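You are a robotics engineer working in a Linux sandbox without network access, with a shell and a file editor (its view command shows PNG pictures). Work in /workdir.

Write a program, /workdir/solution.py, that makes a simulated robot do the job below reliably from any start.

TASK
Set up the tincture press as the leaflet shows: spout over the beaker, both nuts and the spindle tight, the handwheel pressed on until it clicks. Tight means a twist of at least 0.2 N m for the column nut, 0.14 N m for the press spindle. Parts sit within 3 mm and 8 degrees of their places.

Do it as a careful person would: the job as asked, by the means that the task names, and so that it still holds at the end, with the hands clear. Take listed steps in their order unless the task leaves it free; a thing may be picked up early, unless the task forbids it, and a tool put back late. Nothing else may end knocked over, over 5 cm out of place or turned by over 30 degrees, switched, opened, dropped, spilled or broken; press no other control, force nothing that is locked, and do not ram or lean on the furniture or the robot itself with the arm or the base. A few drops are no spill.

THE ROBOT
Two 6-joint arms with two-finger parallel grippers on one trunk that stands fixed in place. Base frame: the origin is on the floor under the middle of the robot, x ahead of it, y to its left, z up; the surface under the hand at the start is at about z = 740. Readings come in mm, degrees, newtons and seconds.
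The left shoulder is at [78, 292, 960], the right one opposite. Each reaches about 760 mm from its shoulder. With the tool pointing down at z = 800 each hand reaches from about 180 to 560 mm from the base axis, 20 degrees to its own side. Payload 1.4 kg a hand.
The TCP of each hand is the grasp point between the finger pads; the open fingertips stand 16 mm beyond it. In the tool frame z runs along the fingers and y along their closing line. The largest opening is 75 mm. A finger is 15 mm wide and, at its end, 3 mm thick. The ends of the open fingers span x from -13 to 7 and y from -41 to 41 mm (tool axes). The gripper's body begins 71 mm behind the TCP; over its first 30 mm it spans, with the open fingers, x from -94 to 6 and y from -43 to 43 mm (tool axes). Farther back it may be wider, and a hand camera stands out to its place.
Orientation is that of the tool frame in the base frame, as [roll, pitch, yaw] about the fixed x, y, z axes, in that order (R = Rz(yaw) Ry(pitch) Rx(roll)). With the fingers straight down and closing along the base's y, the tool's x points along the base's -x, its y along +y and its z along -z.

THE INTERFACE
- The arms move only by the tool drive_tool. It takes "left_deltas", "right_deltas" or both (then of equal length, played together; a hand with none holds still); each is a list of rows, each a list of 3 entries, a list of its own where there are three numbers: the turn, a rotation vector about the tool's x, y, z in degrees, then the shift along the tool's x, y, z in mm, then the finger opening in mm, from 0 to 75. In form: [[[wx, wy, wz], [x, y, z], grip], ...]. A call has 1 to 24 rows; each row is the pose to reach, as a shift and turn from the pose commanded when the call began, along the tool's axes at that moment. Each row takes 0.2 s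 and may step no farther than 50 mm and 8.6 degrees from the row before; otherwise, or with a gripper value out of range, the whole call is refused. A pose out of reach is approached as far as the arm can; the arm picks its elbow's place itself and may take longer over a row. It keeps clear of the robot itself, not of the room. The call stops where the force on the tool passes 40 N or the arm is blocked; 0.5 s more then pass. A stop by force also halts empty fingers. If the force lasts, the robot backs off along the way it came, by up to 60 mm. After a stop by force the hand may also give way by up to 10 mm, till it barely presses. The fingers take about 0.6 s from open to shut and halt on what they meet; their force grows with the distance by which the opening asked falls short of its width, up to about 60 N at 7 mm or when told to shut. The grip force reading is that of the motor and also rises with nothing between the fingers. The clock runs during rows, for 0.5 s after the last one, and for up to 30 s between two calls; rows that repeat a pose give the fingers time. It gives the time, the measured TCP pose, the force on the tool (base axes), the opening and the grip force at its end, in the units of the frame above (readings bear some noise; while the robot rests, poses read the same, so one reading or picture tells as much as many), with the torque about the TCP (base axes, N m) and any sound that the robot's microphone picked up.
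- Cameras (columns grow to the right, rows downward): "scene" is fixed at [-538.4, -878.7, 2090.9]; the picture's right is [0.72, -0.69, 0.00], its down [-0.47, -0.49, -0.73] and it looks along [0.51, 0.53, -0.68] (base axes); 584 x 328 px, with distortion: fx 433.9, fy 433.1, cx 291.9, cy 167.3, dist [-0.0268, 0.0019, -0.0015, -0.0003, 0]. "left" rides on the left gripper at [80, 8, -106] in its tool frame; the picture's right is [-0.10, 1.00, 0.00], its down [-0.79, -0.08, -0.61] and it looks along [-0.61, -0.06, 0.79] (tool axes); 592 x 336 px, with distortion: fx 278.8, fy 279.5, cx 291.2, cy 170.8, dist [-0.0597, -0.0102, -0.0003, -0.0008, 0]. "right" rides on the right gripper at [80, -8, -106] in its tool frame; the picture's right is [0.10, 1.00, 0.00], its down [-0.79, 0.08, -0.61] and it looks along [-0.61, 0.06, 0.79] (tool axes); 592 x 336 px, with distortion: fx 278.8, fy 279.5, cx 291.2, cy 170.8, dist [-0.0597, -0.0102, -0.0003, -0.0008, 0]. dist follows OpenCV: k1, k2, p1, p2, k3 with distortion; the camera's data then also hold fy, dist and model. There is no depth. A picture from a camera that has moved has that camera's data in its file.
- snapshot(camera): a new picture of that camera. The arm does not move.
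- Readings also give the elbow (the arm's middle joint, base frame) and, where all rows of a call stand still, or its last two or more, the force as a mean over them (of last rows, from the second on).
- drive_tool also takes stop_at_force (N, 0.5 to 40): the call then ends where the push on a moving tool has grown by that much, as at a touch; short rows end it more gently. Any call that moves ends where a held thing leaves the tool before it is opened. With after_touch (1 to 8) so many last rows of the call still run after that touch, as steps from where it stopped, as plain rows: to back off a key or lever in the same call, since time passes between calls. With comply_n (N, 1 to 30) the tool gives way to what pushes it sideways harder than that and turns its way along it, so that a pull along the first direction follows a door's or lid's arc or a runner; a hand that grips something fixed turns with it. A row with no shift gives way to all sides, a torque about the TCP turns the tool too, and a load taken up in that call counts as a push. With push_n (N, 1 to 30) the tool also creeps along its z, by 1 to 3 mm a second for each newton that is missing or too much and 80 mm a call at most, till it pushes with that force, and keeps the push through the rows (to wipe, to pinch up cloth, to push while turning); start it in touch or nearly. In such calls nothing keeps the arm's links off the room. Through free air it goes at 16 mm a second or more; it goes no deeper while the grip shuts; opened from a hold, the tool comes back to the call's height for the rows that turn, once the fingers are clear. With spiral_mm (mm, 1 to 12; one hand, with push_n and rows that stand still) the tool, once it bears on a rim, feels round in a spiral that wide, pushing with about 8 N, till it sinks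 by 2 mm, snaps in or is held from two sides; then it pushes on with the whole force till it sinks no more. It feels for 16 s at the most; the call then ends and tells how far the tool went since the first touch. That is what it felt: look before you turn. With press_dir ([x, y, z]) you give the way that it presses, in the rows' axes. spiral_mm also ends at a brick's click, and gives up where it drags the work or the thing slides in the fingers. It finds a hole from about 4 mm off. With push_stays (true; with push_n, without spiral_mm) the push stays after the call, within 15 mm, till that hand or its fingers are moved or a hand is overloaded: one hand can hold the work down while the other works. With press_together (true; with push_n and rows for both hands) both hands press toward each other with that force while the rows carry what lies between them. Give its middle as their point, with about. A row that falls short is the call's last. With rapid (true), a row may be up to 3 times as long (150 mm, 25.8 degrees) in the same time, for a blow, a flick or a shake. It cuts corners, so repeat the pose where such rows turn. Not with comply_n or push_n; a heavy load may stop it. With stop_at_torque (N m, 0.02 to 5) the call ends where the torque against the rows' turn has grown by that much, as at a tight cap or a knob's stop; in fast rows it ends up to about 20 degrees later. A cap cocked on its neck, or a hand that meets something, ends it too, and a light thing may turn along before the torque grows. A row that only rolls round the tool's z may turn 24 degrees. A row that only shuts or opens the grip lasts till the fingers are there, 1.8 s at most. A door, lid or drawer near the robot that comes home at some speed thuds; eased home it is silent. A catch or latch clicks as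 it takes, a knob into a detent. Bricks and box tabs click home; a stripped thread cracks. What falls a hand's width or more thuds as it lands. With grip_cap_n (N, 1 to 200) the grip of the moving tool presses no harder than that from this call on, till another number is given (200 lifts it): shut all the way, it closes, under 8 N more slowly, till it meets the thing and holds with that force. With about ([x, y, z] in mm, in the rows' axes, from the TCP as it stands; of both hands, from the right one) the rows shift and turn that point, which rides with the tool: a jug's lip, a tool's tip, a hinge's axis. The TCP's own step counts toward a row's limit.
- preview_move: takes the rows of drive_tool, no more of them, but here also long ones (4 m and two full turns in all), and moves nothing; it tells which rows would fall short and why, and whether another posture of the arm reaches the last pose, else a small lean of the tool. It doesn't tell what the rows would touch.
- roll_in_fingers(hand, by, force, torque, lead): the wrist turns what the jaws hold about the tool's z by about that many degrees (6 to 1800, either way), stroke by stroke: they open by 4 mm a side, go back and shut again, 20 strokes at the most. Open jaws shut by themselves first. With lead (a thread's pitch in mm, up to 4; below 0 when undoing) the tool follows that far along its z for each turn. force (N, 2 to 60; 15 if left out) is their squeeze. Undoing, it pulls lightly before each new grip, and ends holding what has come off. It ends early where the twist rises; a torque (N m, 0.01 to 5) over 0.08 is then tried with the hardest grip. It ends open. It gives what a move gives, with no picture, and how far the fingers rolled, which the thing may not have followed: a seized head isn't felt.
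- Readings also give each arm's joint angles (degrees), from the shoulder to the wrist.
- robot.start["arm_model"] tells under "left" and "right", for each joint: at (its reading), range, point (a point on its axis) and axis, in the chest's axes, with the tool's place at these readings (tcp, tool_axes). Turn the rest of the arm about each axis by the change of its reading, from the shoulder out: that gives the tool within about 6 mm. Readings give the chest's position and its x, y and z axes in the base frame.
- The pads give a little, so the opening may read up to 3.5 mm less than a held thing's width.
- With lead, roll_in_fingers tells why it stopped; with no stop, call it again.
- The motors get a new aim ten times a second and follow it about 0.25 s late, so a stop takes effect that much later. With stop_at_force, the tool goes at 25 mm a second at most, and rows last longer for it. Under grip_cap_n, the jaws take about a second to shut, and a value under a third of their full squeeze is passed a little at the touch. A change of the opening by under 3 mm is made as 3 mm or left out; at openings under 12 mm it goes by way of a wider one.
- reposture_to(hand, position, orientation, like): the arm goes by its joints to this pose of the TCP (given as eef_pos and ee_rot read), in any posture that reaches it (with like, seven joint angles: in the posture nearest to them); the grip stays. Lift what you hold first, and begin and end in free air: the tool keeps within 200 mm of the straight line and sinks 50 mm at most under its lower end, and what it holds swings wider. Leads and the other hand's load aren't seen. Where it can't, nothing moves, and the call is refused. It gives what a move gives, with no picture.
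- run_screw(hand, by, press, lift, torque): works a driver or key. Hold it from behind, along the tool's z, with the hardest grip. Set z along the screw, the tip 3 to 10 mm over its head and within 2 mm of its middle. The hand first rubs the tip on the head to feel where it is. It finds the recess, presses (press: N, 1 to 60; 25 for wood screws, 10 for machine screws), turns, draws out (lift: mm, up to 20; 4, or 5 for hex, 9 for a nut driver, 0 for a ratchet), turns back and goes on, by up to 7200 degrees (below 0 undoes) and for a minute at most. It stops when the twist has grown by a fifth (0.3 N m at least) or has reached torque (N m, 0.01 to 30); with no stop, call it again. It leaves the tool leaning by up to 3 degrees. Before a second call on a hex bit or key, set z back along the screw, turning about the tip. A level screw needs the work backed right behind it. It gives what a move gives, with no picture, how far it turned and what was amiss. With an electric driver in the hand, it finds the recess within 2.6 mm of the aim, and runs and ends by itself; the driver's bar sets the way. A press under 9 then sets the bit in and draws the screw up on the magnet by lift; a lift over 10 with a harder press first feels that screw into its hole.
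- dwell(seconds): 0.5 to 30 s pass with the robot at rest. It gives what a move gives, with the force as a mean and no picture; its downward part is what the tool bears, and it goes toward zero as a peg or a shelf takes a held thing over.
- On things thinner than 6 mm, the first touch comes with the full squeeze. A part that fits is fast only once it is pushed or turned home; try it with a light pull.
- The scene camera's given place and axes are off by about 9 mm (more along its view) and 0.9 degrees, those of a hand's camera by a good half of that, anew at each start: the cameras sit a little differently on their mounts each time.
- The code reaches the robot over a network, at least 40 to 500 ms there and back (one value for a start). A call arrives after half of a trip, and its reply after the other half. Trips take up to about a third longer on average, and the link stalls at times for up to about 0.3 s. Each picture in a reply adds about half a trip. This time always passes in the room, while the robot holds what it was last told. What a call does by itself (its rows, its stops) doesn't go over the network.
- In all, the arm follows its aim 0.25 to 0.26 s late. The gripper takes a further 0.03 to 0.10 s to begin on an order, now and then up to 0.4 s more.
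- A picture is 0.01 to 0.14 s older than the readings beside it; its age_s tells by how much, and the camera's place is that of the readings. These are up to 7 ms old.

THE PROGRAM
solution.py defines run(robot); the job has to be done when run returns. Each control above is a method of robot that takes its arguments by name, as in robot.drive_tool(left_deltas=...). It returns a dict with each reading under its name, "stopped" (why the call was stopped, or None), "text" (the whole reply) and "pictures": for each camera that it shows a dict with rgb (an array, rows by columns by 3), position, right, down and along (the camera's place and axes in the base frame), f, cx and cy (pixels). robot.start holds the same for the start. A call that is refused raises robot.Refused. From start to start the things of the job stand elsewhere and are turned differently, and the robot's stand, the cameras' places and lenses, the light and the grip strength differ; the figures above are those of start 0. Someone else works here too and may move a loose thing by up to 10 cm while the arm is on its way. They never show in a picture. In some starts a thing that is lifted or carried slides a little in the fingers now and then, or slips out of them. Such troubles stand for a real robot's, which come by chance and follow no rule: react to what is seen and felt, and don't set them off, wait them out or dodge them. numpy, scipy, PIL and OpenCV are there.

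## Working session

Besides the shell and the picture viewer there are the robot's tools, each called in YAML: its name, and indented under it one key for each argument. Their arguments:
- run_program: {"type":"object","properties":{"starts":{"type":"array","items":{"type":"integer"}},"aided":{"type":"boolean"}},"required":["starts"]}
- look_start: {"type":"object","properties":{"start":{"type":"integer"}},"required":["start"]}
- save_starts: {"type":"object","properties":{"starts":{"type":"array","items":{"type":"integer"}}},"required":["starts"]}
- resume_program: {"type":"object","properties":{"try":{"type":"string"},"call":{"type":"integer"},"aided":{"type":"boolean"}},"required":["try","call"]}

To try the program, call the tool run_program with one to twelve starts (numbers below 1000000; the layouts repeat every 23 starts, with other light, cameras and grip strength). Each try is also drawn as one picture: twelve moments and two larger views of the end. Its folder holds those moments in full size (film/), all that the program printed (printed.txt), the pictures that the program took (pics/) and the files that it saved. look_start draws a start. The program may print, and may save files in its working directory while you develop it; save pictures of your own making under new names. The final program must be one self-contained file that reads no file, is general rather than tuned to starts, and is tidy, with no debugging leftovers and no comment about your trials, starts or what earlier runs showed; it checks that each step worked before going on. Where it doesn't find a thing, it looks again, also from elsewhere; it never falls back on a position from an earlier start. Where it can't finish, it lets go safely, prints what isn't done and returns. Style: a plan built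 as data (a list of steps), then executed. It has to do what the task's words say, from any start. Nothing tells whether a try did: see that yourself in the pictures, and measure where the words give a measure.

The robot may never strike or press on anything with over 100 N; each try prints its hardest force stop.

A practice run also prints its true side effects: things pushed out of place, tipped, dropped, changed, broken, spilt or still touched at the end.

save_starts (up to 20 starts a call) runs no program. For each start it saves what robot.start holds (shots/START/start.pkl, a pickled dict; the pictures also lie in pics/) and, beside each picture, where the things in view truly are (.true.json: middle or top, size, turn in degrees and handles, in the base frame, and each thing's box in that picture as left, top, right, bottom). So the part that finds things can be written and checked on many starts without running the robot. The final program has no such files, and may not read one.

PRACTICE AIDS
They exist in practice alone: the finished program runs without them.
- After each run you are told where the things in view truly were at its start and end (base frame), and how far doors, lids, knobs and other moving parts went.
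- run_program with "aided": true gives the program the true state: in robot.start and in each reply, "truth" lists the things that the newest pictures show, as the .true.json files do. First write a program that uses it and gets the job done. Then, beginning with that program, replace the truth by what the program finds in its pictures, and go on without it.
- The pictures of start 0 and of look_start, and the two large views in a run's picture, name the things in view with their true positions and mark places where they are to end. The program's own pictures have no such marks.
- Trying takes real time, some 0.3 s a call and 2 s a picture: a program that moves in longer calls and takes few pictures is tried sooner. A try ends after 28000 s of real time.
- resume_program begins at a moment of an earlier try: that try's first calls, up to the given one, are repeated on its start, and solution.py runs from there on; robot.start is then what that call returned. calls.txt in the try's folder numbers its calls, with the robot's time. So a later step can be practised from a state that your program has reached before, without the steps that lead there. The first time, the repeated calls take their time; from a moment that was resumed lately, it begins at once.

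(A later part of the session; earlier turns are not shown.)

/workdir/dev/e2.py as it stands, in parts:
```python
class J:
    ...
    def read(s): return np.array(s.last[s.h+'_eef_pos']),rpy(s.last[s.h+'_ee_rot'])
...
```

```bash
cd /workdir; cat src/i_*.py
```

```text
# ---------------------------------------------------------------- taking, setting down and drawing over the table

RELAY = 1.5  # the cost of setting a part down and taking it up once more
STEP = 15.0
FINGERTIP = np.array([0.0, 0, 16])
FINGER_WAIST = np.array([[7, 7, -10], [7, -7, -10], [-29, 4, -10], [-29, -4, -10]])
# Points on top of the low parts, most of them in holes, where a fingertip can draw them along.
TOUCH_POINTS = {"bar": ((0, 0, 22), (-72, 0, 17.8), (72, 0, 17.8)), "plate": ((0, 0, 10),), "nut": ((0, 0, 14),),
                "wheel": ((0, 0, 18),), "block": ((0, 0, 24),), "piston": ((0, 0, 29.5),), "pan": ((0, 0, 10),),
                "spindle": ((-12.8, 0, 67.5),), "herb": ((0, 0, 48),)}


@dataclass
class Haul:
    """A way to draw a part over the table: by which of its points, with which hand pose, and through which poses."""
    cost: float
    point: np.ndarray
    path: np.ndarray
    in_the_way: list
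    arm: Arm = None
    hand: np.ndarray = None


class Carrier(Scout):
    """Moves parts about on the table and gets them into the right hand."""

    def __init__(self, robot):
        super().__init__(robot)
        self.whim, self.chance, self.waiting = 0.0, np.random.default_rng(0), set()

    def best(self, costs, whim=0.0):
        """The index of the least cost; after a setback, of one of the lesser ones."""
        if np.isinf(costs.min(initial=np.inf)):
            raise Setback("the arms cannot get there")
        return best_of(costs + (self.whim + whim) * self.chance.random(costs.shape))

    def see_held(self, arm, eyes, *others, slip=1.0, doubt=False):
        """Updates how the held part lies in the fingers, with a wider search if it may have swung or slid."""
        thing = arm.held
        if arm.empty:
            raise Setback(f"the {thing.kind} slipped out of the fingers")
        self.belief.let_slip(thing, slip)
        self.see(eyes, *others, thing)
        views = sorted((view for view in self.views if len(view.outline(thing, self.things)[0]) > 30),
                       key=lambda view: view.supports[thing])
        if views and views[0].supports[thing] < (0.8 if doubt else 0.5 if len(views) == 1 else 0.4):
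            swings = [pose(rot_y(angle), [0, 0, 8 + slide]) @ pose(p=[0, 0, -8]) @ thing.local
                      for angle in span(24, 6) for slide in (0, 5)]
            self.belief.let_slip(thing, 2)
            before = self.belief.saved()
            self.belief.loosen(thing, np.array([3, 3, 3, 1, 1, 1]) * (len(views) - 1))
            supports = [self.belief.match(view, thing, 0.4, swings if view is views[0] else None) for view in views]
            gain = np.mean(supports) - np.mean([view.supports[thing] for view in views])
            if max(supports) >= 0.6 and gain > (0.1 if doubt else 0.13):
                return True
            self.belief.restore(before)
        return thing.support >= 0.4

    def grasp(self, arm, thing, spin, grip):
        """Takes up the part that the hand hovers over, by a grip turned round it. Tells whether it was still there."""
        handling, lift, hold = HANDLING[thing.kind], 20 if thing.parent is None else 35, spin @ grip

        def miss():
            return norm(arm.pose[:3, 3] - (thing.pose @ hold)[:3, 3])

        arm.glide(backed_off(thing.pose @ hold, 22))
        self.see([arm], thing)
        if thing.support < 0.25:
            self.withdraw(arm, 48)
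            return False
        arm.glide(thing.pose @ hold, speed=8)
        for leeway in (3.5, 4, 5, 6.5):
            if miss() > 2:
                arm.settle(thing.pose @ hold)
            self.see([arm], thing)
            if miss() < leeway:
                break
        else:
            raise Setback(f"the hand did not get to the {thing.kind}")
        arm.jaws(0, 5, grip_cap_n=handling.force)
        local = inverse(arm.pose) @ thing.pose @ spin
        if not handling.fits(arm.opening):
            arm.jaws(handling.coming(thing))
            raise Setback(f"the jaws missed the {thing.kind}")
        local[1, 3] = inverse(grip)[1, 3]
        self.belief.put(thing, arm, local, (1.5, 1.5, 1, 2, 2, 2))
        arm.held = thing
        arm.glide(raised(arm.pose, lift), backed_off(raised(arm.pose, lift), 50 - lift), speed=15)
        self.see_held(arm, [arm])
        return True

    def take(self, thing, onward):
        """Takes a part with the arm and grip that suit best; `onward()` prices, per arm and grip, what follows."""
        if thing not in self.things and not self.search(thing, [], IN_REACH):
            raise Setback(f"the {thing.kind} is nowhere to be seen")
        handling, moves = HANDLING[thing.kind], 0
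        thing.fell |= self.whim > 0.9
        for attempt in range(10):
            self.stand_up(thing)
            costs = self.taking(thing, handling.grips)
            if costs.min() > 4.5 and thing.parent is None and moves < 6 and self.free_up(thing):
                moves += 1
                continue
            arm = self.reach_for(thing, handling.grips, costs + onward(costs.min(1))[:, None], attempt - moves - 1)
            if arm:
                return arm
        raise Setback(f"the {thing.kind} could not be taken")

    def taking(self, thing, grips, places=None):
        """Per arm, place and grip: the cost of taking the part up or setting it down; by default, where it is."""
        places = likenesses(thing.kind, thing.pose) if places is None else places
        return np.array([self.room.table_costs(arm.side, thing, places, grips) for arm in self.arms])

    def reach_for(self, thing, grips, costs, whim):
        """Goes for the cheapest of the grips. Returns the arm if it then holds the part."""
        a, k, g = self.best(costs, max(whim, 0))
        arm, spin, tumble = self.arms[a], inverse(thing.pose) @ likenesses(thing.kind, thing.pose)[k], thing.tumble
        self.make_way(arm)
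        self.travel(arm, backed_off(thing.pose @ spin @ grips[g], 70), HANDLING[thing.kind].coming(thing))
        there = self.confirm(arm, thing) and thing.tumble == tumble
        return arm if there and self.grasp(arm, thing, spin, grips[g]) else None

    def stand_up(self, thing):
        """Turns a part that has fallen over upright again, a quarter turn at a time."""
        for attempt in range(8):
            if thing.tumble == TUMBLES[thing.kind][0]:
                return
            grips = fallen_grips(thing.kind, thing.tumble)
            (places, crowding), (relays, later) = (self.room.stops(thing, (), thing.tumble - by) for by in (90, 0))
            onward = (self.taking(thing, grips, places) + crowding[..., None]).min((1, 2), initial=np.inf)
            there = self.taking(thing, grips, relays)
            later = later + (there + onward[:, None, None]).min((0, 3)) + RELAY
            onward = np.minimum(onward, (there + later[..., None]).min((1, 2), initial=np.inf))
            arm = self.reach_for(thing, grips, self.taking(thing, grips) + onward[:, None], attempt / 4)
            if arm:
                self.set_down(arm, np.vstack([places, relays]), np.vstack([crowding, later]))
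        raise Setback(f"the {thing.kind} could not be stood up")

    def let_go(self, arm):
        """Opens the jaws on the held part and draws the hand back."""
        opening, arm.held = HANDLING[arm.held.kind].loose, None
        arm.jaws(opening, 3)
        self.withdraw(arm, 30)

    def slip_off(self, arm):
        """Lets go where the fingers have hardly any room: they open by a crack and close again above the part."""
        top, crack = arm.held.skin[:, 2].max(), arm.opening + 3.2
        arm.glide(raised(arm.pose, 2), speed=4)
        arm.held = None
        for _ in range(3):
            arm.jaws(crack, 3)
            arm.glide(raised(arm.pose, max(3, top + 3 - apply(arm.pose, PAD)[:, 2].min())), speed=4)
            arm.jaws(crack - 12, 3)
            if arm.opening < crack - 9:
                break
        else:
            arm.jaws(crack, 3)
        self.withdraw(arm, 30)

    def set_down(self, arm, places, extra):
        """Sets the held part down in the one of those poses that suits best, given an extra cost for each."""
        thing = arm.held
        for gap in (0, 5, 10):  # a part that has shifted in the fingers may no longer reach the table before the hand
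            costs = self.room.table_costs(arm.side, thing, raised(places, gap), inverse(thing.local)[None])[..., 0]
            if np.isfinite(costs + extra).any():
                break
        place = places[self.best(costs + extra)]
        self.make_way(arm)
        self.travel(arm, raised(place @ inverse(thing.local), 30))
        self.see_held(arm, [arm])
        arm.bear([raised(place, gap) @ inverse(thing.local)], thing.local[:3, 3], -1.5 * UP, speed=8, shake=1.2)
        arm.relax()
        self.belief.lay(thing, pose(place[:3, :3], [*thing.position[:2], place[2, 3]]), 3)
        self.let_go(arm)
        self.see([arm], thing)

    def nearest_side(self, thing):
        return min(SIGN, key=lambda side: reach_of(side, thing.middle))

    def fetch(self, thing, seating):
        """Gets a part into a hand that can seat it, if need be by way of the table. `seating` prices an arm's grips."""
        grips = HANDLING[thing.kind].grips
        direct = np.array([seating(arm.side, grips) for arm in self.arms])
        alike = 1 if thing.kind == "spindle" else min(24, len(HANDLING[thing.kind].turns))

        def relays():
            places, crowding = self.room.stops(thing)
            there = self.taking(thing, grips, places)
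            later = (there + direct[:, None, None]).min((0, 3)).reshape(-1, alike, 24 // alike).min(1)
            return places, there, np.tile(later, alike) + crowding + RELAY

        def onward(taking):
            if (taking + direct).min() < taking.min() + direct.min() + RELAY:
                return direct
            _, there, later = relays()
            return np.minimum(direct, (there + later[..., None]).min((1, 2), initial=np.inf))

        for relayed in range(4):
            arm = thing.parent if isinstance(thing.parent, Arm) else self.take(thing, onward)
            grip = inverse(thing.local)[None]
            cost = seating(arm.side, grip)[0] - relayed
            if cost < direct.min() + RELAY:
                return arm
            places, _, later = relays()
            if cost < (self.room.table_costs(arm.side, thing, places, grip)[..., 0] + later).min(initial=np.inf):
                return arm
            self.set_down(arm, places, later)
        raise Setback(f"no grip on the {thing.kind} suits its seat")

    def put_aside(self, thing, keep_off):
        places, crowding = self.room.stops(thing, [keep_off])
        there = self.taking(thing, HANDLING[thing.kind].grips, places)
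        arm = self.take(thing, lambda _: (there + crowding[..., None]).min((1, 2), initial=np.inf))
        self.set_down(arm, places, crowding + np.min([reach_of(side, places[..., 3]) for side in SIGN], 0) / 400)

    def holds(self, thing):
        """Points by which a part can be drawn, each with hand poses and their extra costs."""
        if thing is self.base:
            heights = (75, 95, 115, 135)
            grips = np.vstack([pinch(height, 8, PITCHES[4::2]) for height in heights])
            for at in COLUMNS:
                hands = (thing.pose @ pose(rot_z(ANY_TURN[::2]), [*at, 0]))[:, None] @ grips
                yield np.r_[at, 110], hands.reshape(-1, 4, 4), np.tile(np.repeat(heights, len(grips) // 4) / 60, 24)
        for point in np.array(TOUCH_POINTS.get(thing.kind, ()), float):
            hands = pokes(apply(thing.pose, point) + UP, ANY_TURN, [0, 15, 30, 38, 45, 50, 55, 59, 62],
                          [0, 45, -45, 65, -65, 110, -110])
            steepness = apply(hands, FINGER_WAIST)[..., 2].min(1) - apply(thing.pose, point)[2]
            yield point, hands, (180 - tilt_of(hands)) / 80 + 2.5 * np.exp(-steepness / 7)

    def plan_haul(self, thing, merit, worth):
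        """The best way to draw a part to where `merit` is low, if it costs less than `worth`."""
        opening, foot, hauls, starts = 34 if thing is self.base else 0, foot_of(thing), [], {}
        maps = {other: apart_from(other.skin) for other in self.room.standing(thing)}
        movable = [other for other in maps if self.can_take(other)]
        lengths = STEP * np.arange(1, 21)
        for point, hands, extra in self.holds(thing):
            places = [thing.pose]
            for _ in lengths:
                places.append(drawn(thing.shape, places[-1], point, STEP * heading(np.arange(0, 360, 10.0))))
            places = np.stack(places[1:], 1)
            off_table = on_map(self.room.off_table, apply(places, np.array([thing.shape.middle, point]))).max(-1) > -15
            astray = self.room.outside(apply(places, foot)).max(-1) > 30
            costs = merit(places) + lengths / 400 + np.where(np.cumsum(off_table | astray, 1) > 0, np.inf, 0)
            met = {}
            for other, gaps in maps.items():
                now, gap = on_map(gaps, apply(thing.pose, foot)).min() - 3, on_map(gaps, apply(places, foot)).min(-1)
                met[other] = np.cumsum(gap < np.minimum(now, 8 + 0.07 * lengths), 1) > 0
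                met[other] |= (gap < min(now, 0.22 * thing.shape.height)) & (other in movable)
                costs = costs + np.where(met[other], RELAY if other in movable else np.inf, 0)
            extra = extra + self.whim * self.chance.random(len(hands))
            starts[tuple(point)] = [(hands, extra + self.room.costs(
                arm.side, [hands, backed_off(hands, 20), backed_off(hands, 50)], opening)) for arm in self.arms]
            hauls += [Haul(costs[way, step], point, places[way, :step + 1], [other for other in met if met[other][way, step]])
                      for way, step in np.argwhere(costs < worth)]
        hauls.sort(key=lambda haul: haul.cost)
        best, before = Haul(np.inf, None, None, []), thing.local
        least = min(costs.min() for each in starts.values() for _, costs in each) if starts else np.inf
        for haul in hauls[:40] + hauls[40:400:6]:
            for arm, (hands, costs) in zip(self.arms, starts[tuple(haul.point)]):
                kept = np.flatnonzero(haul.cost + costs < best.cost)
                costs = costs[kept]
                for thing.local in haul.path[[-1, len(haul.path) // 2]]:
                    there = shifted(hands[kept], apply(thing.local, haul.point) - apply(before, haul.point))
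                    costs = costs + 0.5 * self.room.costs(arm.side, [there, backed_off(there, 35)], opening, haul.in_the_way)
                thing.local = before
                if haul.cost + costs.min(initial=np.inf) < best.cost:
                    best = replace(haul, cost=haul.cost + costs.min(), arm=arm, hand=hands[kept[costs.argmin()]])
        return best if best.cost < least + worth + 1 else None

    def can_take(self, thing):
        """Whether a part is within easy reach and not itself waiting for room."""
        if thing.kind not in HANDLING or thing in self.waiting:
            return False
        hands = likenesses(thing.kind, thing.pose)[:, None] @ HANDLING[thing.kind].grips
        return any((self.room.awkwardness(side, hands)[tilt_of(hands) > 124] < 1.5).any() for side in SIGN)

    def haul(self, thing, merit, worth):
        """Clears the way and draws a part along, if a way is worth it. Tells whether one was."""
        for _ in range(8):
            haul = self.plan_haul(thing, merit, worth)
            if haul is None:
                return False
            if haul.in_the_way:
                swept = apart_from(apply(np.vstack([thing.pose[None], haul.path]), foot_of(thing)).reshape(-1, 3))
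                self.put_aside(min(haul.in_the_way, key=lambda other: other.middle[0]), swept - 15 - thing.shape.height / 7)
                continue
            hold = inverse(thing.pose) @ haul.hand
            self.make_way(haul.arm, haul.path[len(haul.path) // 2][:3, 3])
            self.travel(haul.arm, backed_off(haul.hand, 50), 34 if thing is self.base else 0)
            if self.see([haul.arm], thing) if thing is self.base else self.confirm(haul.arm, thing):
                self.drag(haul.arm, thing, haul.point, thing.pose @ hold, apply(haul.path[-1], haul.point))
                return True
            self.search(thing, self.views, norm(CELLS - thing.middle[:2]) < 130)
        raise Setback(f"the way for the {thing.kind} could not be cleared")

    def poke(self, arm, thing, hand, way):
        """Presses a fingertip on a part, a little short of its point, so that drawing it lets it sink into the hole."""
        hold = inverse(thing.pose) @ shifted(hand, -2 * unit(way))
        for rise in (10, 5):
            arm.settle(raised(thing.pose @ hold, rise), speed=8)
            self.see([arm], thing)
        hand = raised(thing.pose @ hold, -2)
        with contextlib.suppress(Stop):
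            arm.bear([hand], FINGERTIP, arm.bearable(FINGERTIP, -8 * UP))
        return hand

    def drag(self, arm, thing, point, hand, to):
        """Pinches the base by a column, or presses a fingertip on a part, and draws that point to a place."""
        way, tip = (to - apply(thing.pose, point)) * [1, 1, 0], apply(inverse(hand) @ thing.pose, point)
        if thing is self.base:
            force = 6 * unit(way)
            arm.settle(hand, speed=8)
            arm.jaws(0, 4, grip_cap_n=30)
        else:
            hand = self.poke(arm, thing, hand, way)
            force = (4 + 0.5 * HANDLING[thing.kind].weight) * unit(way) + arm.bearable(FINGERTIP, -8 * UP)
        eyes, going = [arm.other, arm] if thing is self.base else [arm], True
        for share in np.linspace(0, 1, 1 + math.ceil(norm(way) / 45))[1:]:
            before = apply(arm.pose, tip)
            try:
                arm.bear([shifted(hand, share * way)], tip, force, speed=8)
            except Stop:
                going = False
            T = drawn(thing.shape, thing.pose, point, (apply(arm.pose, tip) - before) * [1, 1, 0])
            self.belief.lay(thing, T, 5)
            self.belief.loosen(arm.stance, PLAY)
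            guesses = [turned(T, angle, apply(T, point)) for angle in span(24, 6)]
            if not (self.see(eyes, thing, guesses=guesses) and going):
                break
        arm.relax()
        if thing is self.base:
            arm.jaws(34)
        self.withdraw(arm, 45)
        thing.fell |= thing.shape.height > 40
        self.belief.unsettle(thing, 3)
        self.see(eyes, thing)
        if thing is self.base:
            self.belief.unsettle(thing, 7)
            self.examine(thing.middle, 380, thing)
        if thing.support < 0.55:
            self.search(thing, self.views, norm(CELLS - thing.middle[:2]) < 130)

    def free_up(self, thing):
        """Draws a part nearer, or else takes away what stands before it. Tells whether there was a way to."""
        if not self.can_take(thing) and self.draw_near(thing):
            return True
        back = (shoulder(self.nearest_side(thing)) - thing.middle) * [1, 1, 0]
        lane = apart_from(np.vstack([thing.skin, thing.skin + unit(back) * np.clip(norm(back) - 450, 0, 170)])) - 45
        near = [other for other in self.room.standing(thing) if on_map(lane, other.skin).min() < 0 and self.can_take(other)]
        if not near:
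            return self.draw_near(thing)
        self.waiting.add(thing)
        try:
            self.put_aside(min(near, key=lambda other: on_map(lane, other.skin).min() - other.shape.height), lane)
        finally:
            self.waiting.remove(thing)
        return True

    def draw_near(self, thing):
        """Draws a part that no hand can take to where one can."""
        grips = HANDLING[thing.kind].grips
        spins = pose()[None] if thing.kind == "spindle" else HANDLING[thing.kind].spins[::1 + len(HANDLING[thing.kind].turns) // 16]
        hands = (spins[:, None] @ grips[::2]).reshape(-1, 4, 4)
        crowd = np.min([apart_from(other.skin) for other in self.room.standing(thing)], 0)

        def merit(places):
            tries = places[..., None, :, :] @ hands
            ease = np.min([self.room.awkwardness(side, tries) + ((180 - tilt_of(tries)) / 40) ** 2 for side in SIGN], (0, -1))
            return ease + 3 * np.exp(-on_map(crowd, apply(places, foot_of(thing))).min(-1).clip(0, None) / 15)

        return self.haul(thing, merit, 7)
```

```bash
cd /workdir; cat src/j_*.py src/k_*.py
```

```text
# ---------------------------------------------------------------- putting the press together

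# Where to try, in mm from the seat's middle, when a part will not go in.
FEELERS = np.array([[0, 0, 0], [0, 0, 0], [1, 0, 0], [-1, 0, 0], [0, 1, 0], [0, -1, 0]])
# Forces (N) and sizes of shaking that ease a part down once it has entered.
EASINGS = ((3, 1.3), (3, 2.0), (5, 1.3), (2, 2.6), (6, 2.0))
# Grips for turning an upright part.
TWIST_GRIPS = {"nut": pinch(3, 6, np.arange(0.0, 61, 5)), "spindle": pinch(62, 6, np.arange(0.0, 91, 7.5))}


@dataclass(eq=False)
class Seat:
    """Where a part belongs. `entry`, `halt` and `slack` are heights above its home."""
    kind: str
    on: str  # the part that it is centred on
    height: float  # of its underside over that part's
    entry: float  # where it first meets what guides it
    halt: float = 0.0  # how far the hand takes it
    slack: float = 1.8  # how much higher still counts as in
    at: tuple = PEDESTAL
    marks: tuple = ((0.0, 0.0, 0.0),)  # the points of the part that are lined up
    aim: float = 1.0  # how exactly it must be lined up
    reach: float = 430.0  # up to which distance from the shoulder the arm is exact enough
    pitch: float = 0.0  # of its thread
    twist: float = 0.0  # N m that it is tightened to
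    thing: Thing = None

    def strain(self, distance):
        return (np.maximum(distance - self.reach, 0) / 80) ** 2 + (np.maximum(275 - distance, 0) / 40) ** 2


class Fitter(Carrier):
    """Seats, screws on and presses on the parts."""

    def part_for(self, seat):
        """The part for a seat; of the nuts, one that is still loose."""
        if seat.thing is None:
            loose = [thing for thing in self.parts if thing.kind == seat.kind and thing.parent is None]
            return min(loose, key=lambda thing: norm(thing.position - self.place(seat)[:3, 3]))
        return seat.thing

    def place(self, seat, yaw=0.0, rise=0.0):
        on = self.part(seat.on)
        x, y, _ = apply(on.pose, np.r_[seat.at, 0] if on is self.base else on.shape.height * UP)
        return raised(pose(rot_z(yaw_of(self.base.pose) + yaw), [x, y, on.position[2] + seat.height]), rise)

    def rise(self, seat):
        return seat.thing.position[2] - self.place(seat)[2, 3]

    def place_base(self, seats):
        """Draws the base to where the arms work well on those seats and all of it is surely on the table."""
        def merit(places):
            overhang = on_map(self.room.off_table, apply(places, foot_of(self.base))).max(-1)
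            total = (np.maximum(overhang - 3, 0) / 7) ** 2
            for seat in seats:
                spot, part = apply(places, np.r_[seat.at, 0]), self.part_for(seat)
                far = [reach_of(side, part.middle) > 590 and side != self.nearest_side(part) for side in SIGN]
                reaches = [reach_of(side, spot) for side in SIGN]
                total += np.min([seat.strain(reach) + RELAY * relay for reach, relay in zip(reaches, far)], 0)
                total += (np.maximum(np.max(reaches, 0) - seat.reach - 150, 0) / 200) ** 2
            return total

        for _ in range(4):
            if not self.haul(self.base, merit, merit(self.base.pose) - RELAY):
                break

    def seating(self, seat):
        """Prices an arm's grips for seating the part."""
        def costs(side, grips):
            T, entry = self.place(seat, 0, seat.halt), seat.entry - seat.halt
            if seat.pitch:
                found = self.room.sweeps(side, seat.thing, T, grips, 0, entry + HOVER, 135)[0]
            else:
                found = self.room.seat_costs(side, seat.thing, T @ HANDLING[seat.kind].spins, grips, entry).min(0)
            return found + seat.strain(reach_of(side, T[:3, 3]))

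        return costs

    def watch(self, arm, seat):
        """Brings the other hand's camera to look at the seat from the side. Returns the arms that see it."""
        points = apply(self.place(seat, 0, seat.entry + np.array([-12.0, -4, 4, 12, 20])), np.array(seat.marks))
        q = self.room.vantage(arm.other, 0, points.reshape(-1, 3), [15, 28, 42], [260, 320, 390, 480], crosswise=True)
        return [arm, arm.other] if self.reaches(arm.other, q, 0) else [arm]

    def see_seat(self, arm, eyes, seat, slip=1.0, doubt=False):
        return self.see_held(arm, eyes, self.base, self.part(seat.on), slip=slip, doubt=doubt)

    def touch_down(self, arm, eyes, seat, yaw, aside):
        """Lines the part up just over its seat, then lowers it by the shoulder alone, while friction holds the rest.

        Returns how far beside the seat's middle it has landed.
        """
        thing, marks = seat.thing, np.array(seat.marks)
        for patience in (0.8, 1.0, 1.2, 1.5, 2.0):
            arc = twists(arm.side, arm.stance.true_joints(), thing.position)[:3, 1]
            q = solve(arm.side, shifted(self.place(seat, yaw, seat.entry), aside) @ inverse(thing.local))
            if self.room.clearances(arm.side, q[None], arm.opening)[0, 2:].min() < -4:
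                raise Setback(f"the {seat.kind} has turned too far in the fingers")
            arm.settle(forward(arm.side, q + [0, 6 / arc[2], 0, 0, 0, 0]), speed=8)
            self.see_seat(arm, eyes, seat, 0.3)
            off = apply(thing.pose, marks) - apply(self.place(seat, yaw, seat.entry), marks) - aside
            above = off[:, 2].mean()
            if norm((off - arc * above / arc[2])[:, :2]).max() < patience * seat.aim:
                break
        q = arm.aim.copy()
        q[1] = arm.joints[1] - (above + 4) / arc[2] - arm.sag[1] + STICTION[1] * arm.friction[1] + 0.3
        arm.run(list(np.linspace(arm.aim, q, 6)[1:]) + [q])
        self.see_seat(arm, eyes, seat, 0.5)
        return (apply(thing.pose, marks) - apply(self.place(seat, yaw), marks)).mean(0) * [1, 1, 0]

    def ease_down(self, arm, eyes, seat, yaw):
        """Pushes the part lightly and shakes it. Tells whether it went all the way in."""
        thing = seat.thing
        for number, (force, shake) in enumerate(EASINGS):
            rise = self.rise(seat)
            if number > 1:
                arm.glide(self.place(seat, yaw, rise + 3) @ inverse(thing.local), speed=4)
            to = seat.halt if rise < seat.entry - 3 else max(seat.halt, seat.entry - 8)
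            arm.bear([self.place(seat, yaw, to) @ inverse(thing.local)], thing.local[:3, 3],
                     -force * UP * (seat.kind != "herb"), shake=shake)
            self.see_seat(arm, eyes, seat)
            if self.rise(seat) < seat.halt + seat.slack:
                return True
            if self.rise(seat) > seat.entry - 3:
                return False
        return False

    def insert(self, arm, seat, yaw, took=lambda: True):
        """Puts the held part in its seat, anew until it is in and `took()`. Returns the arms that watch."""
        thing = seat.thing
        self.make_way(arm)
        self.travel(arm, self.place(seat, yaw, seat.entry + HOVER) @ inverse(thing.local))
        drift = np.zeros(3)
        for number, aside in enumerate((1 + self.whim) * FEELERS):
            eyes = self.watch(arm, seat)
            if not self.see_seat(arm, eyes, seat, doubt=number in (1, 3)):
                raise Setback(f"the {seat.kind} does not show in the fingers")
            landed = self.touch_down(arm, eyes, seat, yaw, aside - drift)
            drift = np.clip(drift + 0.5 * np.clip(landed - aside, -2, 2), -2, 2)
            if self.ease_down(arm, eyes, seat, yaw) and took():
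                return eyes
            arm.bear([self.place(seat, yaw, seat.entry + 9) @ inverse(thing.local)], thing.local[:3, 3], 0 * UP, 6, 1.3)
        raise Setback(f"the {seat.kind} would not go in")

    def stack(self, seat):
        """Sets a part in its seat, lets go, and looks whether it sits right."""
        thing = seat.thing = self.part_for(seat)
        arm, spins = self.fetch(thing, self.seating(seat)), HANDLING[seat.kind].spins
        costs = self.room.seat_costs(arm.side, thing, self.place(seat, 0, seat.halt) @ spins, inverse(thing.local)[None],
                                     seat.entry - seat.halt)
        yaw = HANDLING[seat.kind].turns[self.best(costs)[0]]
        try:
            eyes = self.insert(arm, seat, yaw)
        except Setback:
            eyes = [arm]
            if not arm.empty or norm((thing.position - self.place(seat)[:3, 3])[:2]) > 15:
                raise
        arm.relax()
        self.belief.put(thing, self.base, inverse(self.base.pose) @ raised(thing.pose, -seat.halt), LOOSE)
        (self.slip_off if HANDLING[seat.kind].release < 3 and not arm.empty else self.let_go)(arm)
        self.inspect(eyes, seat, yaw)

    def flaw(self, seat, yaw):
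        """How far a part is off its seat, as a share of what may pass."""
        miss = inverse(self.place(seat, yaw)) @ seat.thing.pose
        return max(norm(miss[:2, 3]) / 4, miss[2, 3] / (seat.slack + 1), tilt_of(miss) / 4,
                   abs(yaw_of(miss)) / 5 * (seat.kind == "pan")) * (seat.kind != "herb")

    def inspect(self, eyes, seat, yaw):
        """Looks whether a part that has been let go sits right; in doubt, also from above."""
        thing, below = seat.thing, (self.base, self.part(seat.on))
        seated = inverse(self.base.pose) @ self.place(seat, yaw_of(thing.local))
        cases = [(1.1, [seated], SEATED), (1.0, [thing.local], LOOSE), (0.87, tipped(seated, 5)[1:], LOOSE)]
        self.see(eyes[::-1], *below)
        views = self.views
        self.belief.choose(views, thing, cases)
        if thing.support < 0.4 or self.flaw(seat, yaw) > 1:
            views = views + self.examine(apply(thing.pose, thing.shape.height * UP), 210, *below)
            with self.belief.recalling(views):
                self.belief.choose(views, thing, cases)
        if thing.support < 0.3:
            self.mislay(thing)
            raise Setback(f"the {seat.kind} is not in its seat")
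        if self.flaw(seat, yaw) > 1 + self.whim / 3 and thing.support >= 0.4:
            raise Setback(f"the {seat.kind} sits askew")
        self.settle_in(seat, max(0, self.rise(seat)) if seat.kind == "wheel" else 0)
        for view in self.views:
            self.belief.match(view, thing, 0.5)

    def settle_in(self, seat, rise):
        """Takes the part to stand upright on its seat's axis."""
        T = pose(rot_z(yaw_of(seat.thing.pose)), self.place(seat, 0, rise)[:3, 3])
        self.belief.put(seat.thing, self.base, inverse(self.base.pose) @ T, SEATED)

    def turn(self, arm, T, grip, first, last, force, **options):
        """Swings the hand round a part at T to the last of two yaws, bearing down. Returns the yaw that it gets to."""
        def yaw():
            middle = (first + last) / 2
            return middle + wrap(yaw_of(inverse(T) @ arm.pose @ inverse(grip)) - middle)

        hands = T @ pose(rot_z(np.linspace(yaw(), last, 17)[1:])) @ grip
        with contextlib.suppress(Stop):
            arm.bear(list(hands), apply(inverse(grip), grip[2, 3] * UP), -force * UP, speed=35, **options)
        return yaw()

    def start_thread(self, seat):
        """Sets the part on its thread and turns it until a light pull no longer lifts it."""
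        thing = seat.thing
        arm = self.fetch(thing, self.seating(seat))
        (cost,), (first,), (last,) = self.room.sweeps(
            arm.side, thing, self.place(seat, 0, seat.halt), inverse(thing.local)[None], 0, seat.entry + HOVER - seat.halt, 135)

        def took():
            self.park(arm.other)
            T, grip = self.place(seat, 0, self.rise(seat)), inverse(thing.local)
            self.turn(arm, T, grip, first, last, 4)
            height = thing.position[2]
            arm.bear([arm.pose], thing.local[:3, 3], 4 * UP, shake=1.3)
            lifted = thing.position[2] - height
            arm.relax()
            if lifted > 4:
                self.turn(arm, raised(T, lifted), grip, last, first, 0)
            return lifted <= 4

        self.insert(arm, seat, first, took)
        self.settle_in(seat, seat.halt - 1)
        self.belief.loosen(thing, (0, 0, 1.7, 0, 0, 0))
        self.let_go(arm)

    def screw_on(self, seat):
        """Starts a part on its thread and turns it, stroke by stroke, until the twist stops one stroke after the other."""
        thing = seat.thing = self.part_for(seat)
        if thing.parent is not self.base:
            self.start_thread(seat)
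        handling, grips, rise = HANDLING[seat.kind], TWIST_GRIPS[seat.kind], max(self.rise(seat), 0)
        sweeps = np.array([self.room.sweeps(arm.side, thing, self.place(seat, 0, rise), grips, rise, 0, 210) for arm in self.arms])
        a, g = self.best(sweeps[:, 0] + (180 - tilt_of(grips)) / 50)
        arm, grip, (first, last) = self.arms[a], grips[g], sweeps[a, 1:, g]
        self.make_way(arm)
        self.travel(arm, backed_off(self.place(seat, first, rise) @ grip, 30), handling.loose)
        self.see([arm], self.base, thing)
        stalls, at_home = 0, 0.0
        for _ in range(int((rise / seat.pitch + 3) * 360 / (first - last) * 1.5)):
            T = self.place(seat, 0, max(self.rise(seat), 0))
            if norm(arm.pose[:3, 3] - (T @ pose(rot_z(first)) @ grip)[:3, 3]) > 2.5:
                arm.settle(T @ pose(rot_z(first)) @ grip, speed=10)
            angle = first - self.stroke(arm, seat, T, grip, first, last)
            self.settle_in(seat, max(self.rise(seat) - seat.pitch * angle / 360, 0))
            self.turn(arm, self.place(seat, 0, self.rise(seat)), grip, last, first, 0)
            self.see([arm], self.base, thing)
            at_home += angle * (self.rise(seat) < seat.slack / 2)
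            stalls = (stalls + 1) * (angle < first - last - 8 and self.rise(seat) < 2 * seat.slack)
            if stalls >= (2 if angle < 25 else 3) or at_home > 360 * (1 + seat.slack / seat.pitch):
                return self.withdraw(arm, 30)
        raise Setback(f"the {seat.kind} did not come tight")

    def stroke(self, arm, seat, T, grip, first, last):
        """Grips, turns until the twist is enough, and lets go. Returns the yaw that the hand gets to."""
        handling, near = HANDLING[seat.kind], self.rise(seat) < seat.slack + seat.pitch / 2
        arm.jaws(0, 3, grip_cap_n=handling.force)
        if not handling.fits(arm.opening):
            gone = arm.opening < handling.width / 2
            arm.jaws(handling.loose)
            if gone:
                self.withdraw(arm, 45)
                self.mislay(seat.thing)
            raise Setback(f"the jaws missed the {seat.kind}")
        yaw = self.turn(arm, T, grip, first, last, 2, turn=3 if near else 8, stop_at_torque=seat.twist * (2 - near))
        arm.run([arm.joints - arm.sag] * 4, [0, 0, handling.loose, handling.loose])
        return yaw

    def press_on(self, seat):
        """Sets a part in its seat and presses on its middle, harder and harder, until it clicks."""
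        if seat.thing is None or seat.thing.parent is not self.base:
            self.link.clicks = 0
            self.stack(seat)
        if self.link.clicks:
            return
        thing, top = seat.thing, seat.thing.shape.height * UP
        hands = pokes(apply(thing.pose, top) + 2 * UP, ANY_TURN, np.arange(0.0, 61, 5), [0])
        tips = apply(inverse(hands), apply(thing.pose, top))
        costs = [self.room.costs(arm.side, [hands, backed_off(hands, 25)], 0)
                 + [norm(arm.strain(q, tip, UP)) * 4 for q, tip in zip(solve(arm.side, hands), tips)] for arm in self.arms]
        a, k = self.best(np.array(costs))
        arm, hold = self.arms[a], inverse(thing.pose) @ hands[k]
        self.make_way(arm)
        self.travel(arm, backed_off(hands[k], 25), 0)
        self.see([arm], self.base, thing)
        arm.settle(thing.pose @ hold, speed=6)
        for force in (4, 10, 15, 20, 25, 30, 35):
            if not self.link.clicks:
                arm.bear([raised(thing.pose @ hold, -3)], tips[k], -force * UP, shake=1.0)
        arm.relax()
        self.withdraw(arm, 30)
        if not self.link.clicks:
            raise Setback(f"the {seat.kind} did not click")

    def mislay(self, thing):
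        """Looks on the table for a part that has fallen."""
        thing.fell = True
        self.belief.lay(thing, lying(thing.kind, *thing.middle[:2]), 10)
        self.search(thing, [], norm(CELLS - thing.middle[:2]) < 200)

    def recover(self):
        """Frees the hands after a setback; what one of them holds is set down on the table."""
        for arm in self.arms:
            thing = arm.held
            arm.relax()
            if thing is None:
                if self.elbow_room(arm) < 15:
                    arm.jaws(min(75, arm.opening + 12), 3)
                    self.withdraw(arm, 45)
            elif arm.empty:
                arm.held, thing.parent, thing.local = None, None, lying(thing.kind, *thing.middle[:2])
                self.withdraw(arm, 45)
                self.mislay(thing)
            else:
                if arm.slack(solve(arm.side, raised(arm.pose, 30))) > 0:
                    arm.glide(raised(arm.pose, 30), speed=6)
                self.set_down(arm, *self.room.stops(thing))

    def lower_and_let_go(self, arm):
        """As a last resort: lowers what a hand holds until it rests on something."""
        if arm.held is not None:
            with contextlib.suppress(Setback):
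                arm.bear([raised(arm.pose, TABLE - arm.held.skin[:, 2].min())], 0 * UP, 0 * UP, stop_at_force=12)
            self.let_go(arm)

    def clear_off(self):
        for arm in self.arms:
            self.make_way(arm)


# ---------------------------------------------------------------- the plan

@dataclass
class Step:
    says: str
    action: object
    arguments: tuple = ()
    needed: bool = True


def make_plan():
    """The leaflet's steps in their order."""
    beaker = Seat("beaker", "base", 20, 4, slack=2.5, at=BEAKER_RING)
    pan = Seat("pan", "base", 62, 6, marks=((0, 0, 0), (0, -45, 0)), aim=1.4)
    plate = Seat("plate", "pan", 3, 7, slack=2.8)
    basket = Seat("basket", "plate", 0, 11)
    herb = Seat("herb", "basket", 10, 60, halt=35, slack=4, aim=2)
    piston = Seat("piston", "basket", 58, 12, slack=3)
    block = Seat("block", "piston", 25, 5, slack=3)
    bar = Seat("bar", "base", COLUMN_TOP, 27.5, marks=((-72, 0, 0), (72, 0, 0)), reach=380)
    nuts = [Seat("nut", "base", 196.3, 8.7, halt=8, slack=3, at=at, reach=390, pitch=1.25, twist=0.3)
            for at in COLUMNS]
    spindle = Seat("spindle", "bar", -15, 37, halt=20, slack=4, reach=340, pitch=5, twist=0.22)
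    wheel = Seat("wheel", "spindle", 73, 12, slack=5.5, reach=360)
    return [
        Step("find the parts", Fitter.survey),
        Step("draw the base near", Fitter.place_base, ([beaker, pan, plate, basket, herb, piston, block],), needed=False),
        Step("stand the beaker in the brass ring", Fitter.stack, (beaker,)),
        Step("set the drip pan in the steel ring, its spout over the beaker", Fitter.stack, (pan,)),
        Step("lay the drain plate on the pan's pin", Fitter.stack, (plate,)),
        Step("stand the basket round the plate", Fitter.stack, (basket,)),
        Step("put the herb bundle in the basket", Fitter.stack, (herb,)),
        Step("put the piston in the basket", Fitter.stack, (piston,)),
        Step("set the pressure block on the piston", Fitter.stack, (block,)),
        Step("draw the base nearer", Fitter.place_base, ([bar, *nuts, spindle, wheel],), needed=False),
        Step("lay the crossbar on the columns", Fitter.stack, (bar,)),
        Step("tighten the first column nut", Fitter.screw_on, (nuts[0],)),
        Step("tighten the second column nut", Fitter.screw_on, (nuts[1],)),
        Step("screw the spindle in tight", Fitter.screw_on, (spindle,)),
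        Step("press the handwheel on until it clicks", Fitter.press_on, (wheel,)),
        Step("take the hands clear", Fitter.clear_off),
    ]


def succeeds(action, *arguments):
    try:
        action(*arguments)
    except Exception as setback:
        print("Setback:", setback)
        return False
    return True


def carry_out(fitter, step):
    """Does a step; after a setback, frees the hands and goes about it a little differently."""
    for fitter.whim in (0.0, 0.5, 1.0, 1.5, 2.0)[:5 if step.needed else 3]:
        if succeeds(step.action, fitter, *step.arguments):
            return True
        any(succeeds(fitter.recover) for _ in range(3))
    return False


def run(robot):
    fitter, plan = Fitter(robot), make_plan()
    for number, step in enumerate(plan):
        if not carry_out(fitter, step) and step.needed:
            for arm in fitter.arms:
                succeeds(fitter.lower_and_let_go, arm)
            succeeds(fitter.clear_off)
            print("Not done:", "; ".join(left.says for left in plan[number:-1] if left.needed))
            return
    print("The press is set up.")
```

```bash
cd /workdir; awk 'length>120 {print FILENAME": "FNR": "length}' src/*.py; cat tmp/ed.py; cat > tmp/unused.py <<'E'
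import ast,sys,re,collections
src=''.join(open(f).read() for f in sorted(__import__('glob').glob('src/[a-y]_*.py')))
t=ast.parse(src)
loads=collections.Counter()
for n in ast.walk(t):
    if isinstance(n,ast.Name) and isinstance(n.ctx,ast.Load): loads[n.id]+=1
    if isinstance(n,ast.Attribute) and isinstance(n.ctx,ast.Load): loads[n.attr]+=1
top=set()
for n in t.body:
    if isinstance(n,(ast.FunctionDef,ast.ClassDef)): top.add(n.name)
    elif isinstance(n,ast.Assign):
        for m in ast.walk(n):
            if isinstance(m,ast.Name) and isinstance(m.ctx,ast.Store): top.add(m.id)
    elif isinstance(n,(ast.Import,ast.ImportFrom)):
        for a in n.names: top.add(a.asname or a.name)
print('unused top',[x for x in top if not loads[x]])
for n in ast.walk(t):
    if isinstance(n,ast.ClassDef):
        for m in n.body:
            if isinstance(m,ast.FunctionDef) and not loads[m.name] and not m.name.startswith('__'): print('unused method',n.name,m.name)
            if isinstance(m,ast.AnnAssign) and not loads[m.target.id]: print('unused field',n.name,m.target.id)
    if isinstance(n,ast.Attribute) and isinstance(n.ctx,ast.Store) and not loads[n.attr]: print('unused attr',n.attr)
    if isinstance(n,ast.FunctionDef):
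        l={m.id for m in ast.walk(n) if isinstance(m,ast.Name) and isinstance(m.ctx,ast.Load)}
        s={m.id for m in ast.walk(n) if isinstance(m,ast.Name) and isinstance(m.ctx,ast.Store)}|{a.arg for a in n.args.args}
        u=s-l-{'_','self'}
        if u: print('unused local',n.name,u)
        sh=s&top
        if sh: print('shadow',n.name,sh)
E
python tmp/unused.py; cat dev/exp.py | head -80
```

```text
src/b_shapes.py: 63: 123
src/f_planning.py: 94: 124
src/g_finding.py: 26: 123
src/g_finding.py: 178: 125
src/g_finding.py: 181: 133
src/h_scout.py: 57: 123
src/h_scout.py: 107: 126
src/i_carrier.py: 255: 126
src/i_carrier.py: 266: 125
src/i_carrier.py: 287: 124
src/i_carrier.py: 351: 124
src/i_carrier.py: 364: 132
src/i_carrier.py: 370: 126
src/j_fitter.py: 151: 121
src/j_fitter.py: 213: 128
src/j_fitter.py: 233: 123
src/j_fitter.py: 238: 131
src/j_fitter.py: 285: 123
src/k_plan.py: 29: 122
import sys,glob
def sub(path,old,new,count=1):
    if '/' not in path:path=glob.glob(f'/workdir/src/{path}*.py')[0][9:]
    s=open('/workdir/'+path).read()
    if s.count(old)<1:print('MISSING in',path,':',old[:70]);return
    if s.count(old)>1 and count==1:print('AMBIGUOUS in',path,':',old[:70]);return
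    open('/workdir/'+path,'w').write(s.replace(old,new))
def cut(path,a,b,new):
    "replace from the start of a up to (not including) b"
    if '/' not in path:path=glob.glob(f'/workdir/src/{path}*.py')[0][9:]
    s=open('/workdir/'+path).read()
    if s.count(a)!=1:print('BAD START in',path,s.count(a),a[:70]);return
    i=s.index(a);j=len(s) if b is None else s.index(b,i+1)
    open('/workdir/'+path,'w').write(s[:i]+new+s[j:])
unused top []
shadow spin {'a', 'axis'}
shadow on_table {'x', 'yaw'}
shadow hand_pose {'yaw'}
shadow shoulder {'side'}
shadow chain {'side'}
shadow forward {'side'}
shadow solve {'side'}
shadow twists {'side'}
shadow circle {'a', 'at'}
shadow segment {'a'}
shadow lying {'x', 'yaw'}
shadow gripper_hulls {'way', 'side'}
shadow gripper_balls {'a', 'side'}
shadow wrist_motor {'a', 'side'}
shadow arm_balls {'side'}
shadow screw_motion {'x'}
shadow find_mount {'x', 'a', 'side', 'line'}
shadow offset_prior {'side'}
shadow read_joints {'side'}
shadow pinch {'yaw', 'a', 'at'}
shadow pokes {'yaw'}
shadow fallen_grips {'x', 'yaw'}
shadow reach_of {'side'}
shadow drawn {'at'}
shadow from_above {'piece'}
shadow footprint {'yaw'}
shadow colour_fit {'yaw'}
shadow sightings {'yaw'}
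shadow line_up {'x'}
shadow make_plan {'at'}
shadow hides {'a'}
unused local edges {'eye'}
shadow edges {'a'}
shadow hides {'a'}
unused local edges {'eye'}
shadow outline {'piece'}
shadow hulls {'a'}
shadow project {'x'}
shadow find_edges {'a', 'line'}
shadow edge_score {'a'}
shadow finger_points {'a', 'line'}
shadow mount {'x'}
shadow refine {'x'}
shadow match {'x'}
shadow __init__ {'side'}
shadow pace {'a'}
shadow mark_free {'side'}
shadow clearances {'side'}
shadow awkwardness {'side'}
shadow costs {'side'}
shadow table_costs {'side'}
shadow seat_costs {'side'}
shadow sweeps {'side'}
shadow stops {'side'}
shadow clear_of {'a', 'side'}
shadow route {'a'}
shadow misses {'x'}
shadow __init__ {'side'}
shadow survey {'x', 'yaw'}
shadow grasp {'spin'}
shadow reach_for {'a', 'spin'}
shadow put_aside {'side'}
shadow holds {'at'}
shadow plan_haul {'way'}
shadow can_take {'side'}
shadow poke {'way'}
shadow drag {'way'}
shadow draw_near {'side'}
shadow place {'x', 'yaw'}
shadow place_base {'side'}
shadow touch_down {'yaw'}
shadow ease_down {'yaw'}
shadow insert {'yaw'}
shadow stack {'yaw'}
shadow flaw {'yaw'}
shadow inspect {'yaw'}
unused local start_thread {'cost'}
shadow screw_on {'a'}
shadow stroke {'yaw'}
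shadow press_on {'a'}
shadow shortfall {'a'}
shadow merit {'side'}
shadow merit {'side'}
shadow costs {'side'}


import pickle,traceback,time,os
np.set_printoptions(precision=1,suppress=True,linewidth=250)
KIND={'press base':'base','small beaker':'beaker','drip pan':'pan','drain plate':'plate','press basket':'basket','herb bundle':'herb','press piston':'piston','pressure block':'block','crossbar':'bar','column nut':'nut','press spindle':'spindle','handwheel':'wheel','screw rest':'rest'}
OUT=open('notes.txt','w')
class W: tag='';w=None;r=None;depth=0;keep=True;steps=None;resume=None
def note(*a): print(f'{W.r.n:4d} {W.r.t:4.0f}'+' '*W.depth,*a,file=OUT,flush=True)
class Spy:
    def __init__(s,r): s.r=r;s.start=r.start;s.Refused=r.Refused;s.n=0;s.t=0;s.last=[];s.rep=r.start;s.see(r.start)
    def see(s,rep):
        tr=rep.get('truth') or []
        if isinstance(tr,dict):tr=tr.get('things',[])
        s.last=[t for t in tr if t['name'] in KIND] or s.last
    def __getattr__(s,name):
        def f(**k):
            rep=getattr(s.r,name)(**k);s.n+=1;s.see(rep);s.t=rep.get('time_s',s.t)
            if name!='snapshot':s.rep=rep
            extra=[l for l in rep['text'].split('\n') if l and not l.startswith(('left','right','time_s','chest'))]
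            if extra and name!='snapshot':note('#',name,' | '.join(extra)[:300])
            return rep
        return f
class Pk(pickle.Pickler):
    def persistent_id(s,o):
        if isinstance(o,type) and globals().get(o.__name__) is o:return ('c',o.__name__)
        if isinstance(o,Link):return ('l',o.clicks)
    def reducer_override(s,o):
        if isinstance(o,View):return (object.__new__,(View,),{k:v for k,v in vars(o).items() if k not in('rgb','image','free_depth','edge_maps','stripes')})
        if isinstance(o,np.ndarray) and o.dtype==np.float32 and o.size>30000:return (np.float32,(o.astype(np.float16),))
        return NotImplemented
class Up(pickle.Unpickler):
    def persistent_load(s,p):
        if p[0]=='c':return globals()[p[1]]
        if s.link is not None:s.link.clicks=p[1]
        return s.link
def keep(name):
    if W.keep:
        with open(name,'wb') as f:Pk(f,4).dump(dict(w=W.w,n=W.r.n,truth=W.r.last,tag=W.tag,seats=getattr(W,'seats',None)))
def tell(t):
    c=t.middle if t.kind!='pan' else apply(t.pose,np.array([0,-11.6,11]));tr=sorted([x for x in W.r.last if KIND[x['name']]==t.kind],key=lambda x:norm(x['centre']-c))
    return f'{t.kind} s{t.support:.2f} '+(f"e{(c-tr[0]['centre']).round().astype(int)} z{tr[0]['centre'][2]-740:.0f} t{tilt_of(t.pose):.0f}/{tr[0]['tilt']}"+(f" y{wrap(yaw_of(t.pose)-tr[0]['yaw']):.0f}" if t.kind in('pan','base') else '') if tr else f'{t.middle.round()}')
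def brief(o):
    if isinstance(o,Arm):return o.side[0].upper()
    if isinstance(o,(Thing,Seat)):return o.kind
    if o is None:return '-'
    if isinstance(o,(bool,np.bool_,int,str)):return str(o)
    if isinstance(o,float):return f'{o:.1f}'
    if isinstance(o,Haul):return f'haul c{o.cost:.1f} {brief(o.arm)} pt{o.point} pitch{180-tilt_of(o.hand):.0f} to{o.path[-1][:2,3].round()} way{[t.kind for t in o.in_the_way]}'
    if isinstance(o,np.ndarray) and o.size<=3:return str(o)
    if isinstance(o,np.ndarray) and o.shape==(4,4):return f'{o[:3,3].round()}p{180-tilt_of(o):.0f}'
    if isinstance(o,(list,tuple)) and len(o)<4:return '('+' '.join(map(brief,o))+')'
    return '.'
def traced(cls,name,after=None,before=True):
    f=getattr(cls,name)
    def g(self,*a,**k):
        if before:note(name,*map(brief,a))
        W.depth+=1
        try:r=f(self,*a,**k)
        finally:W.depth-=1
        if after:note('>',name,after(self,r,*a))
        return r
    setattr(cls,name,g)
def rel(w,seat):
    D=inverse(w.place(seat))@seat.thing.pose;return f'rel{D[:3,3]} tilt{tilt_of(D):.1f} yaw{yaw_of(D):.0f} '+tell(seat.thing)
def lagof(a):return f'lag{a.aim+a.sag-a.joints}'
_look=Arm.look
def look(self):
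    v=_look(self);v.n=W.r.n;return v
Arm.look=look
_see=Scout.see
def see(self,arms,*wanted,**k):
    r=_see(self,arms,*wanted,**k);keep(f's{W.r.n:04d}.pkl');note('see',*[a.side[0] for a in arms],*[tell(t) for t in dict.fromkeys(wanted)]);return r
Scout.see=see
traced(Scout,'survey',lambda w,r:[a.offset for a in w.arms].__repr__().replace('array','')+' '+'; '.join(tell(t) for t in w.things))
traced(Scout,'search',lambda w,r,t,*a:f'{r} '+tell(t));traced(Scout,'examine');traced(Scout,'confirm',lambda w,r,a,t:f'{r} '+tell(t),False)
traced(Carrier,'grasp',lambda w,r,a,t,*g:f'{r} local{t.local[:3,3]} open{a.opening} pitch{180-tilt_of(a.pose):.0f} '+tell(t))
for n in 'take','set_down','put_aside','draw_near','free_up','let_go':traced(Carrier,n)
traced(Carrier,'plan_haul',lambda w,r,*a:brief(r),False);traced(Carrier,'drag',lambda w,r,a,t,*x:tell(t)+f' at{t.middle.round()} yaw{yaw_of(t.pose):.0f}')
traced(Fitter,'insert',lambda w,r,a,s,*x:f'reach{reach_of(a.side,s.thing.position):.0f} pitch{180-tilt_of(a.pose):.0f}')
traced(Fitter,'touch_down',lambda w,r,a,e,s,*x:rel(w,s),False);traced(Fitter,'ease_down',lambda w,r,a,e,s,*x:f'{r} '+rel(w,s)+' '+lagof(a),False)
```

```bash
cd /workdir; sleep 150; cat tmp/mk2.out
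```

```text
(no output)
```

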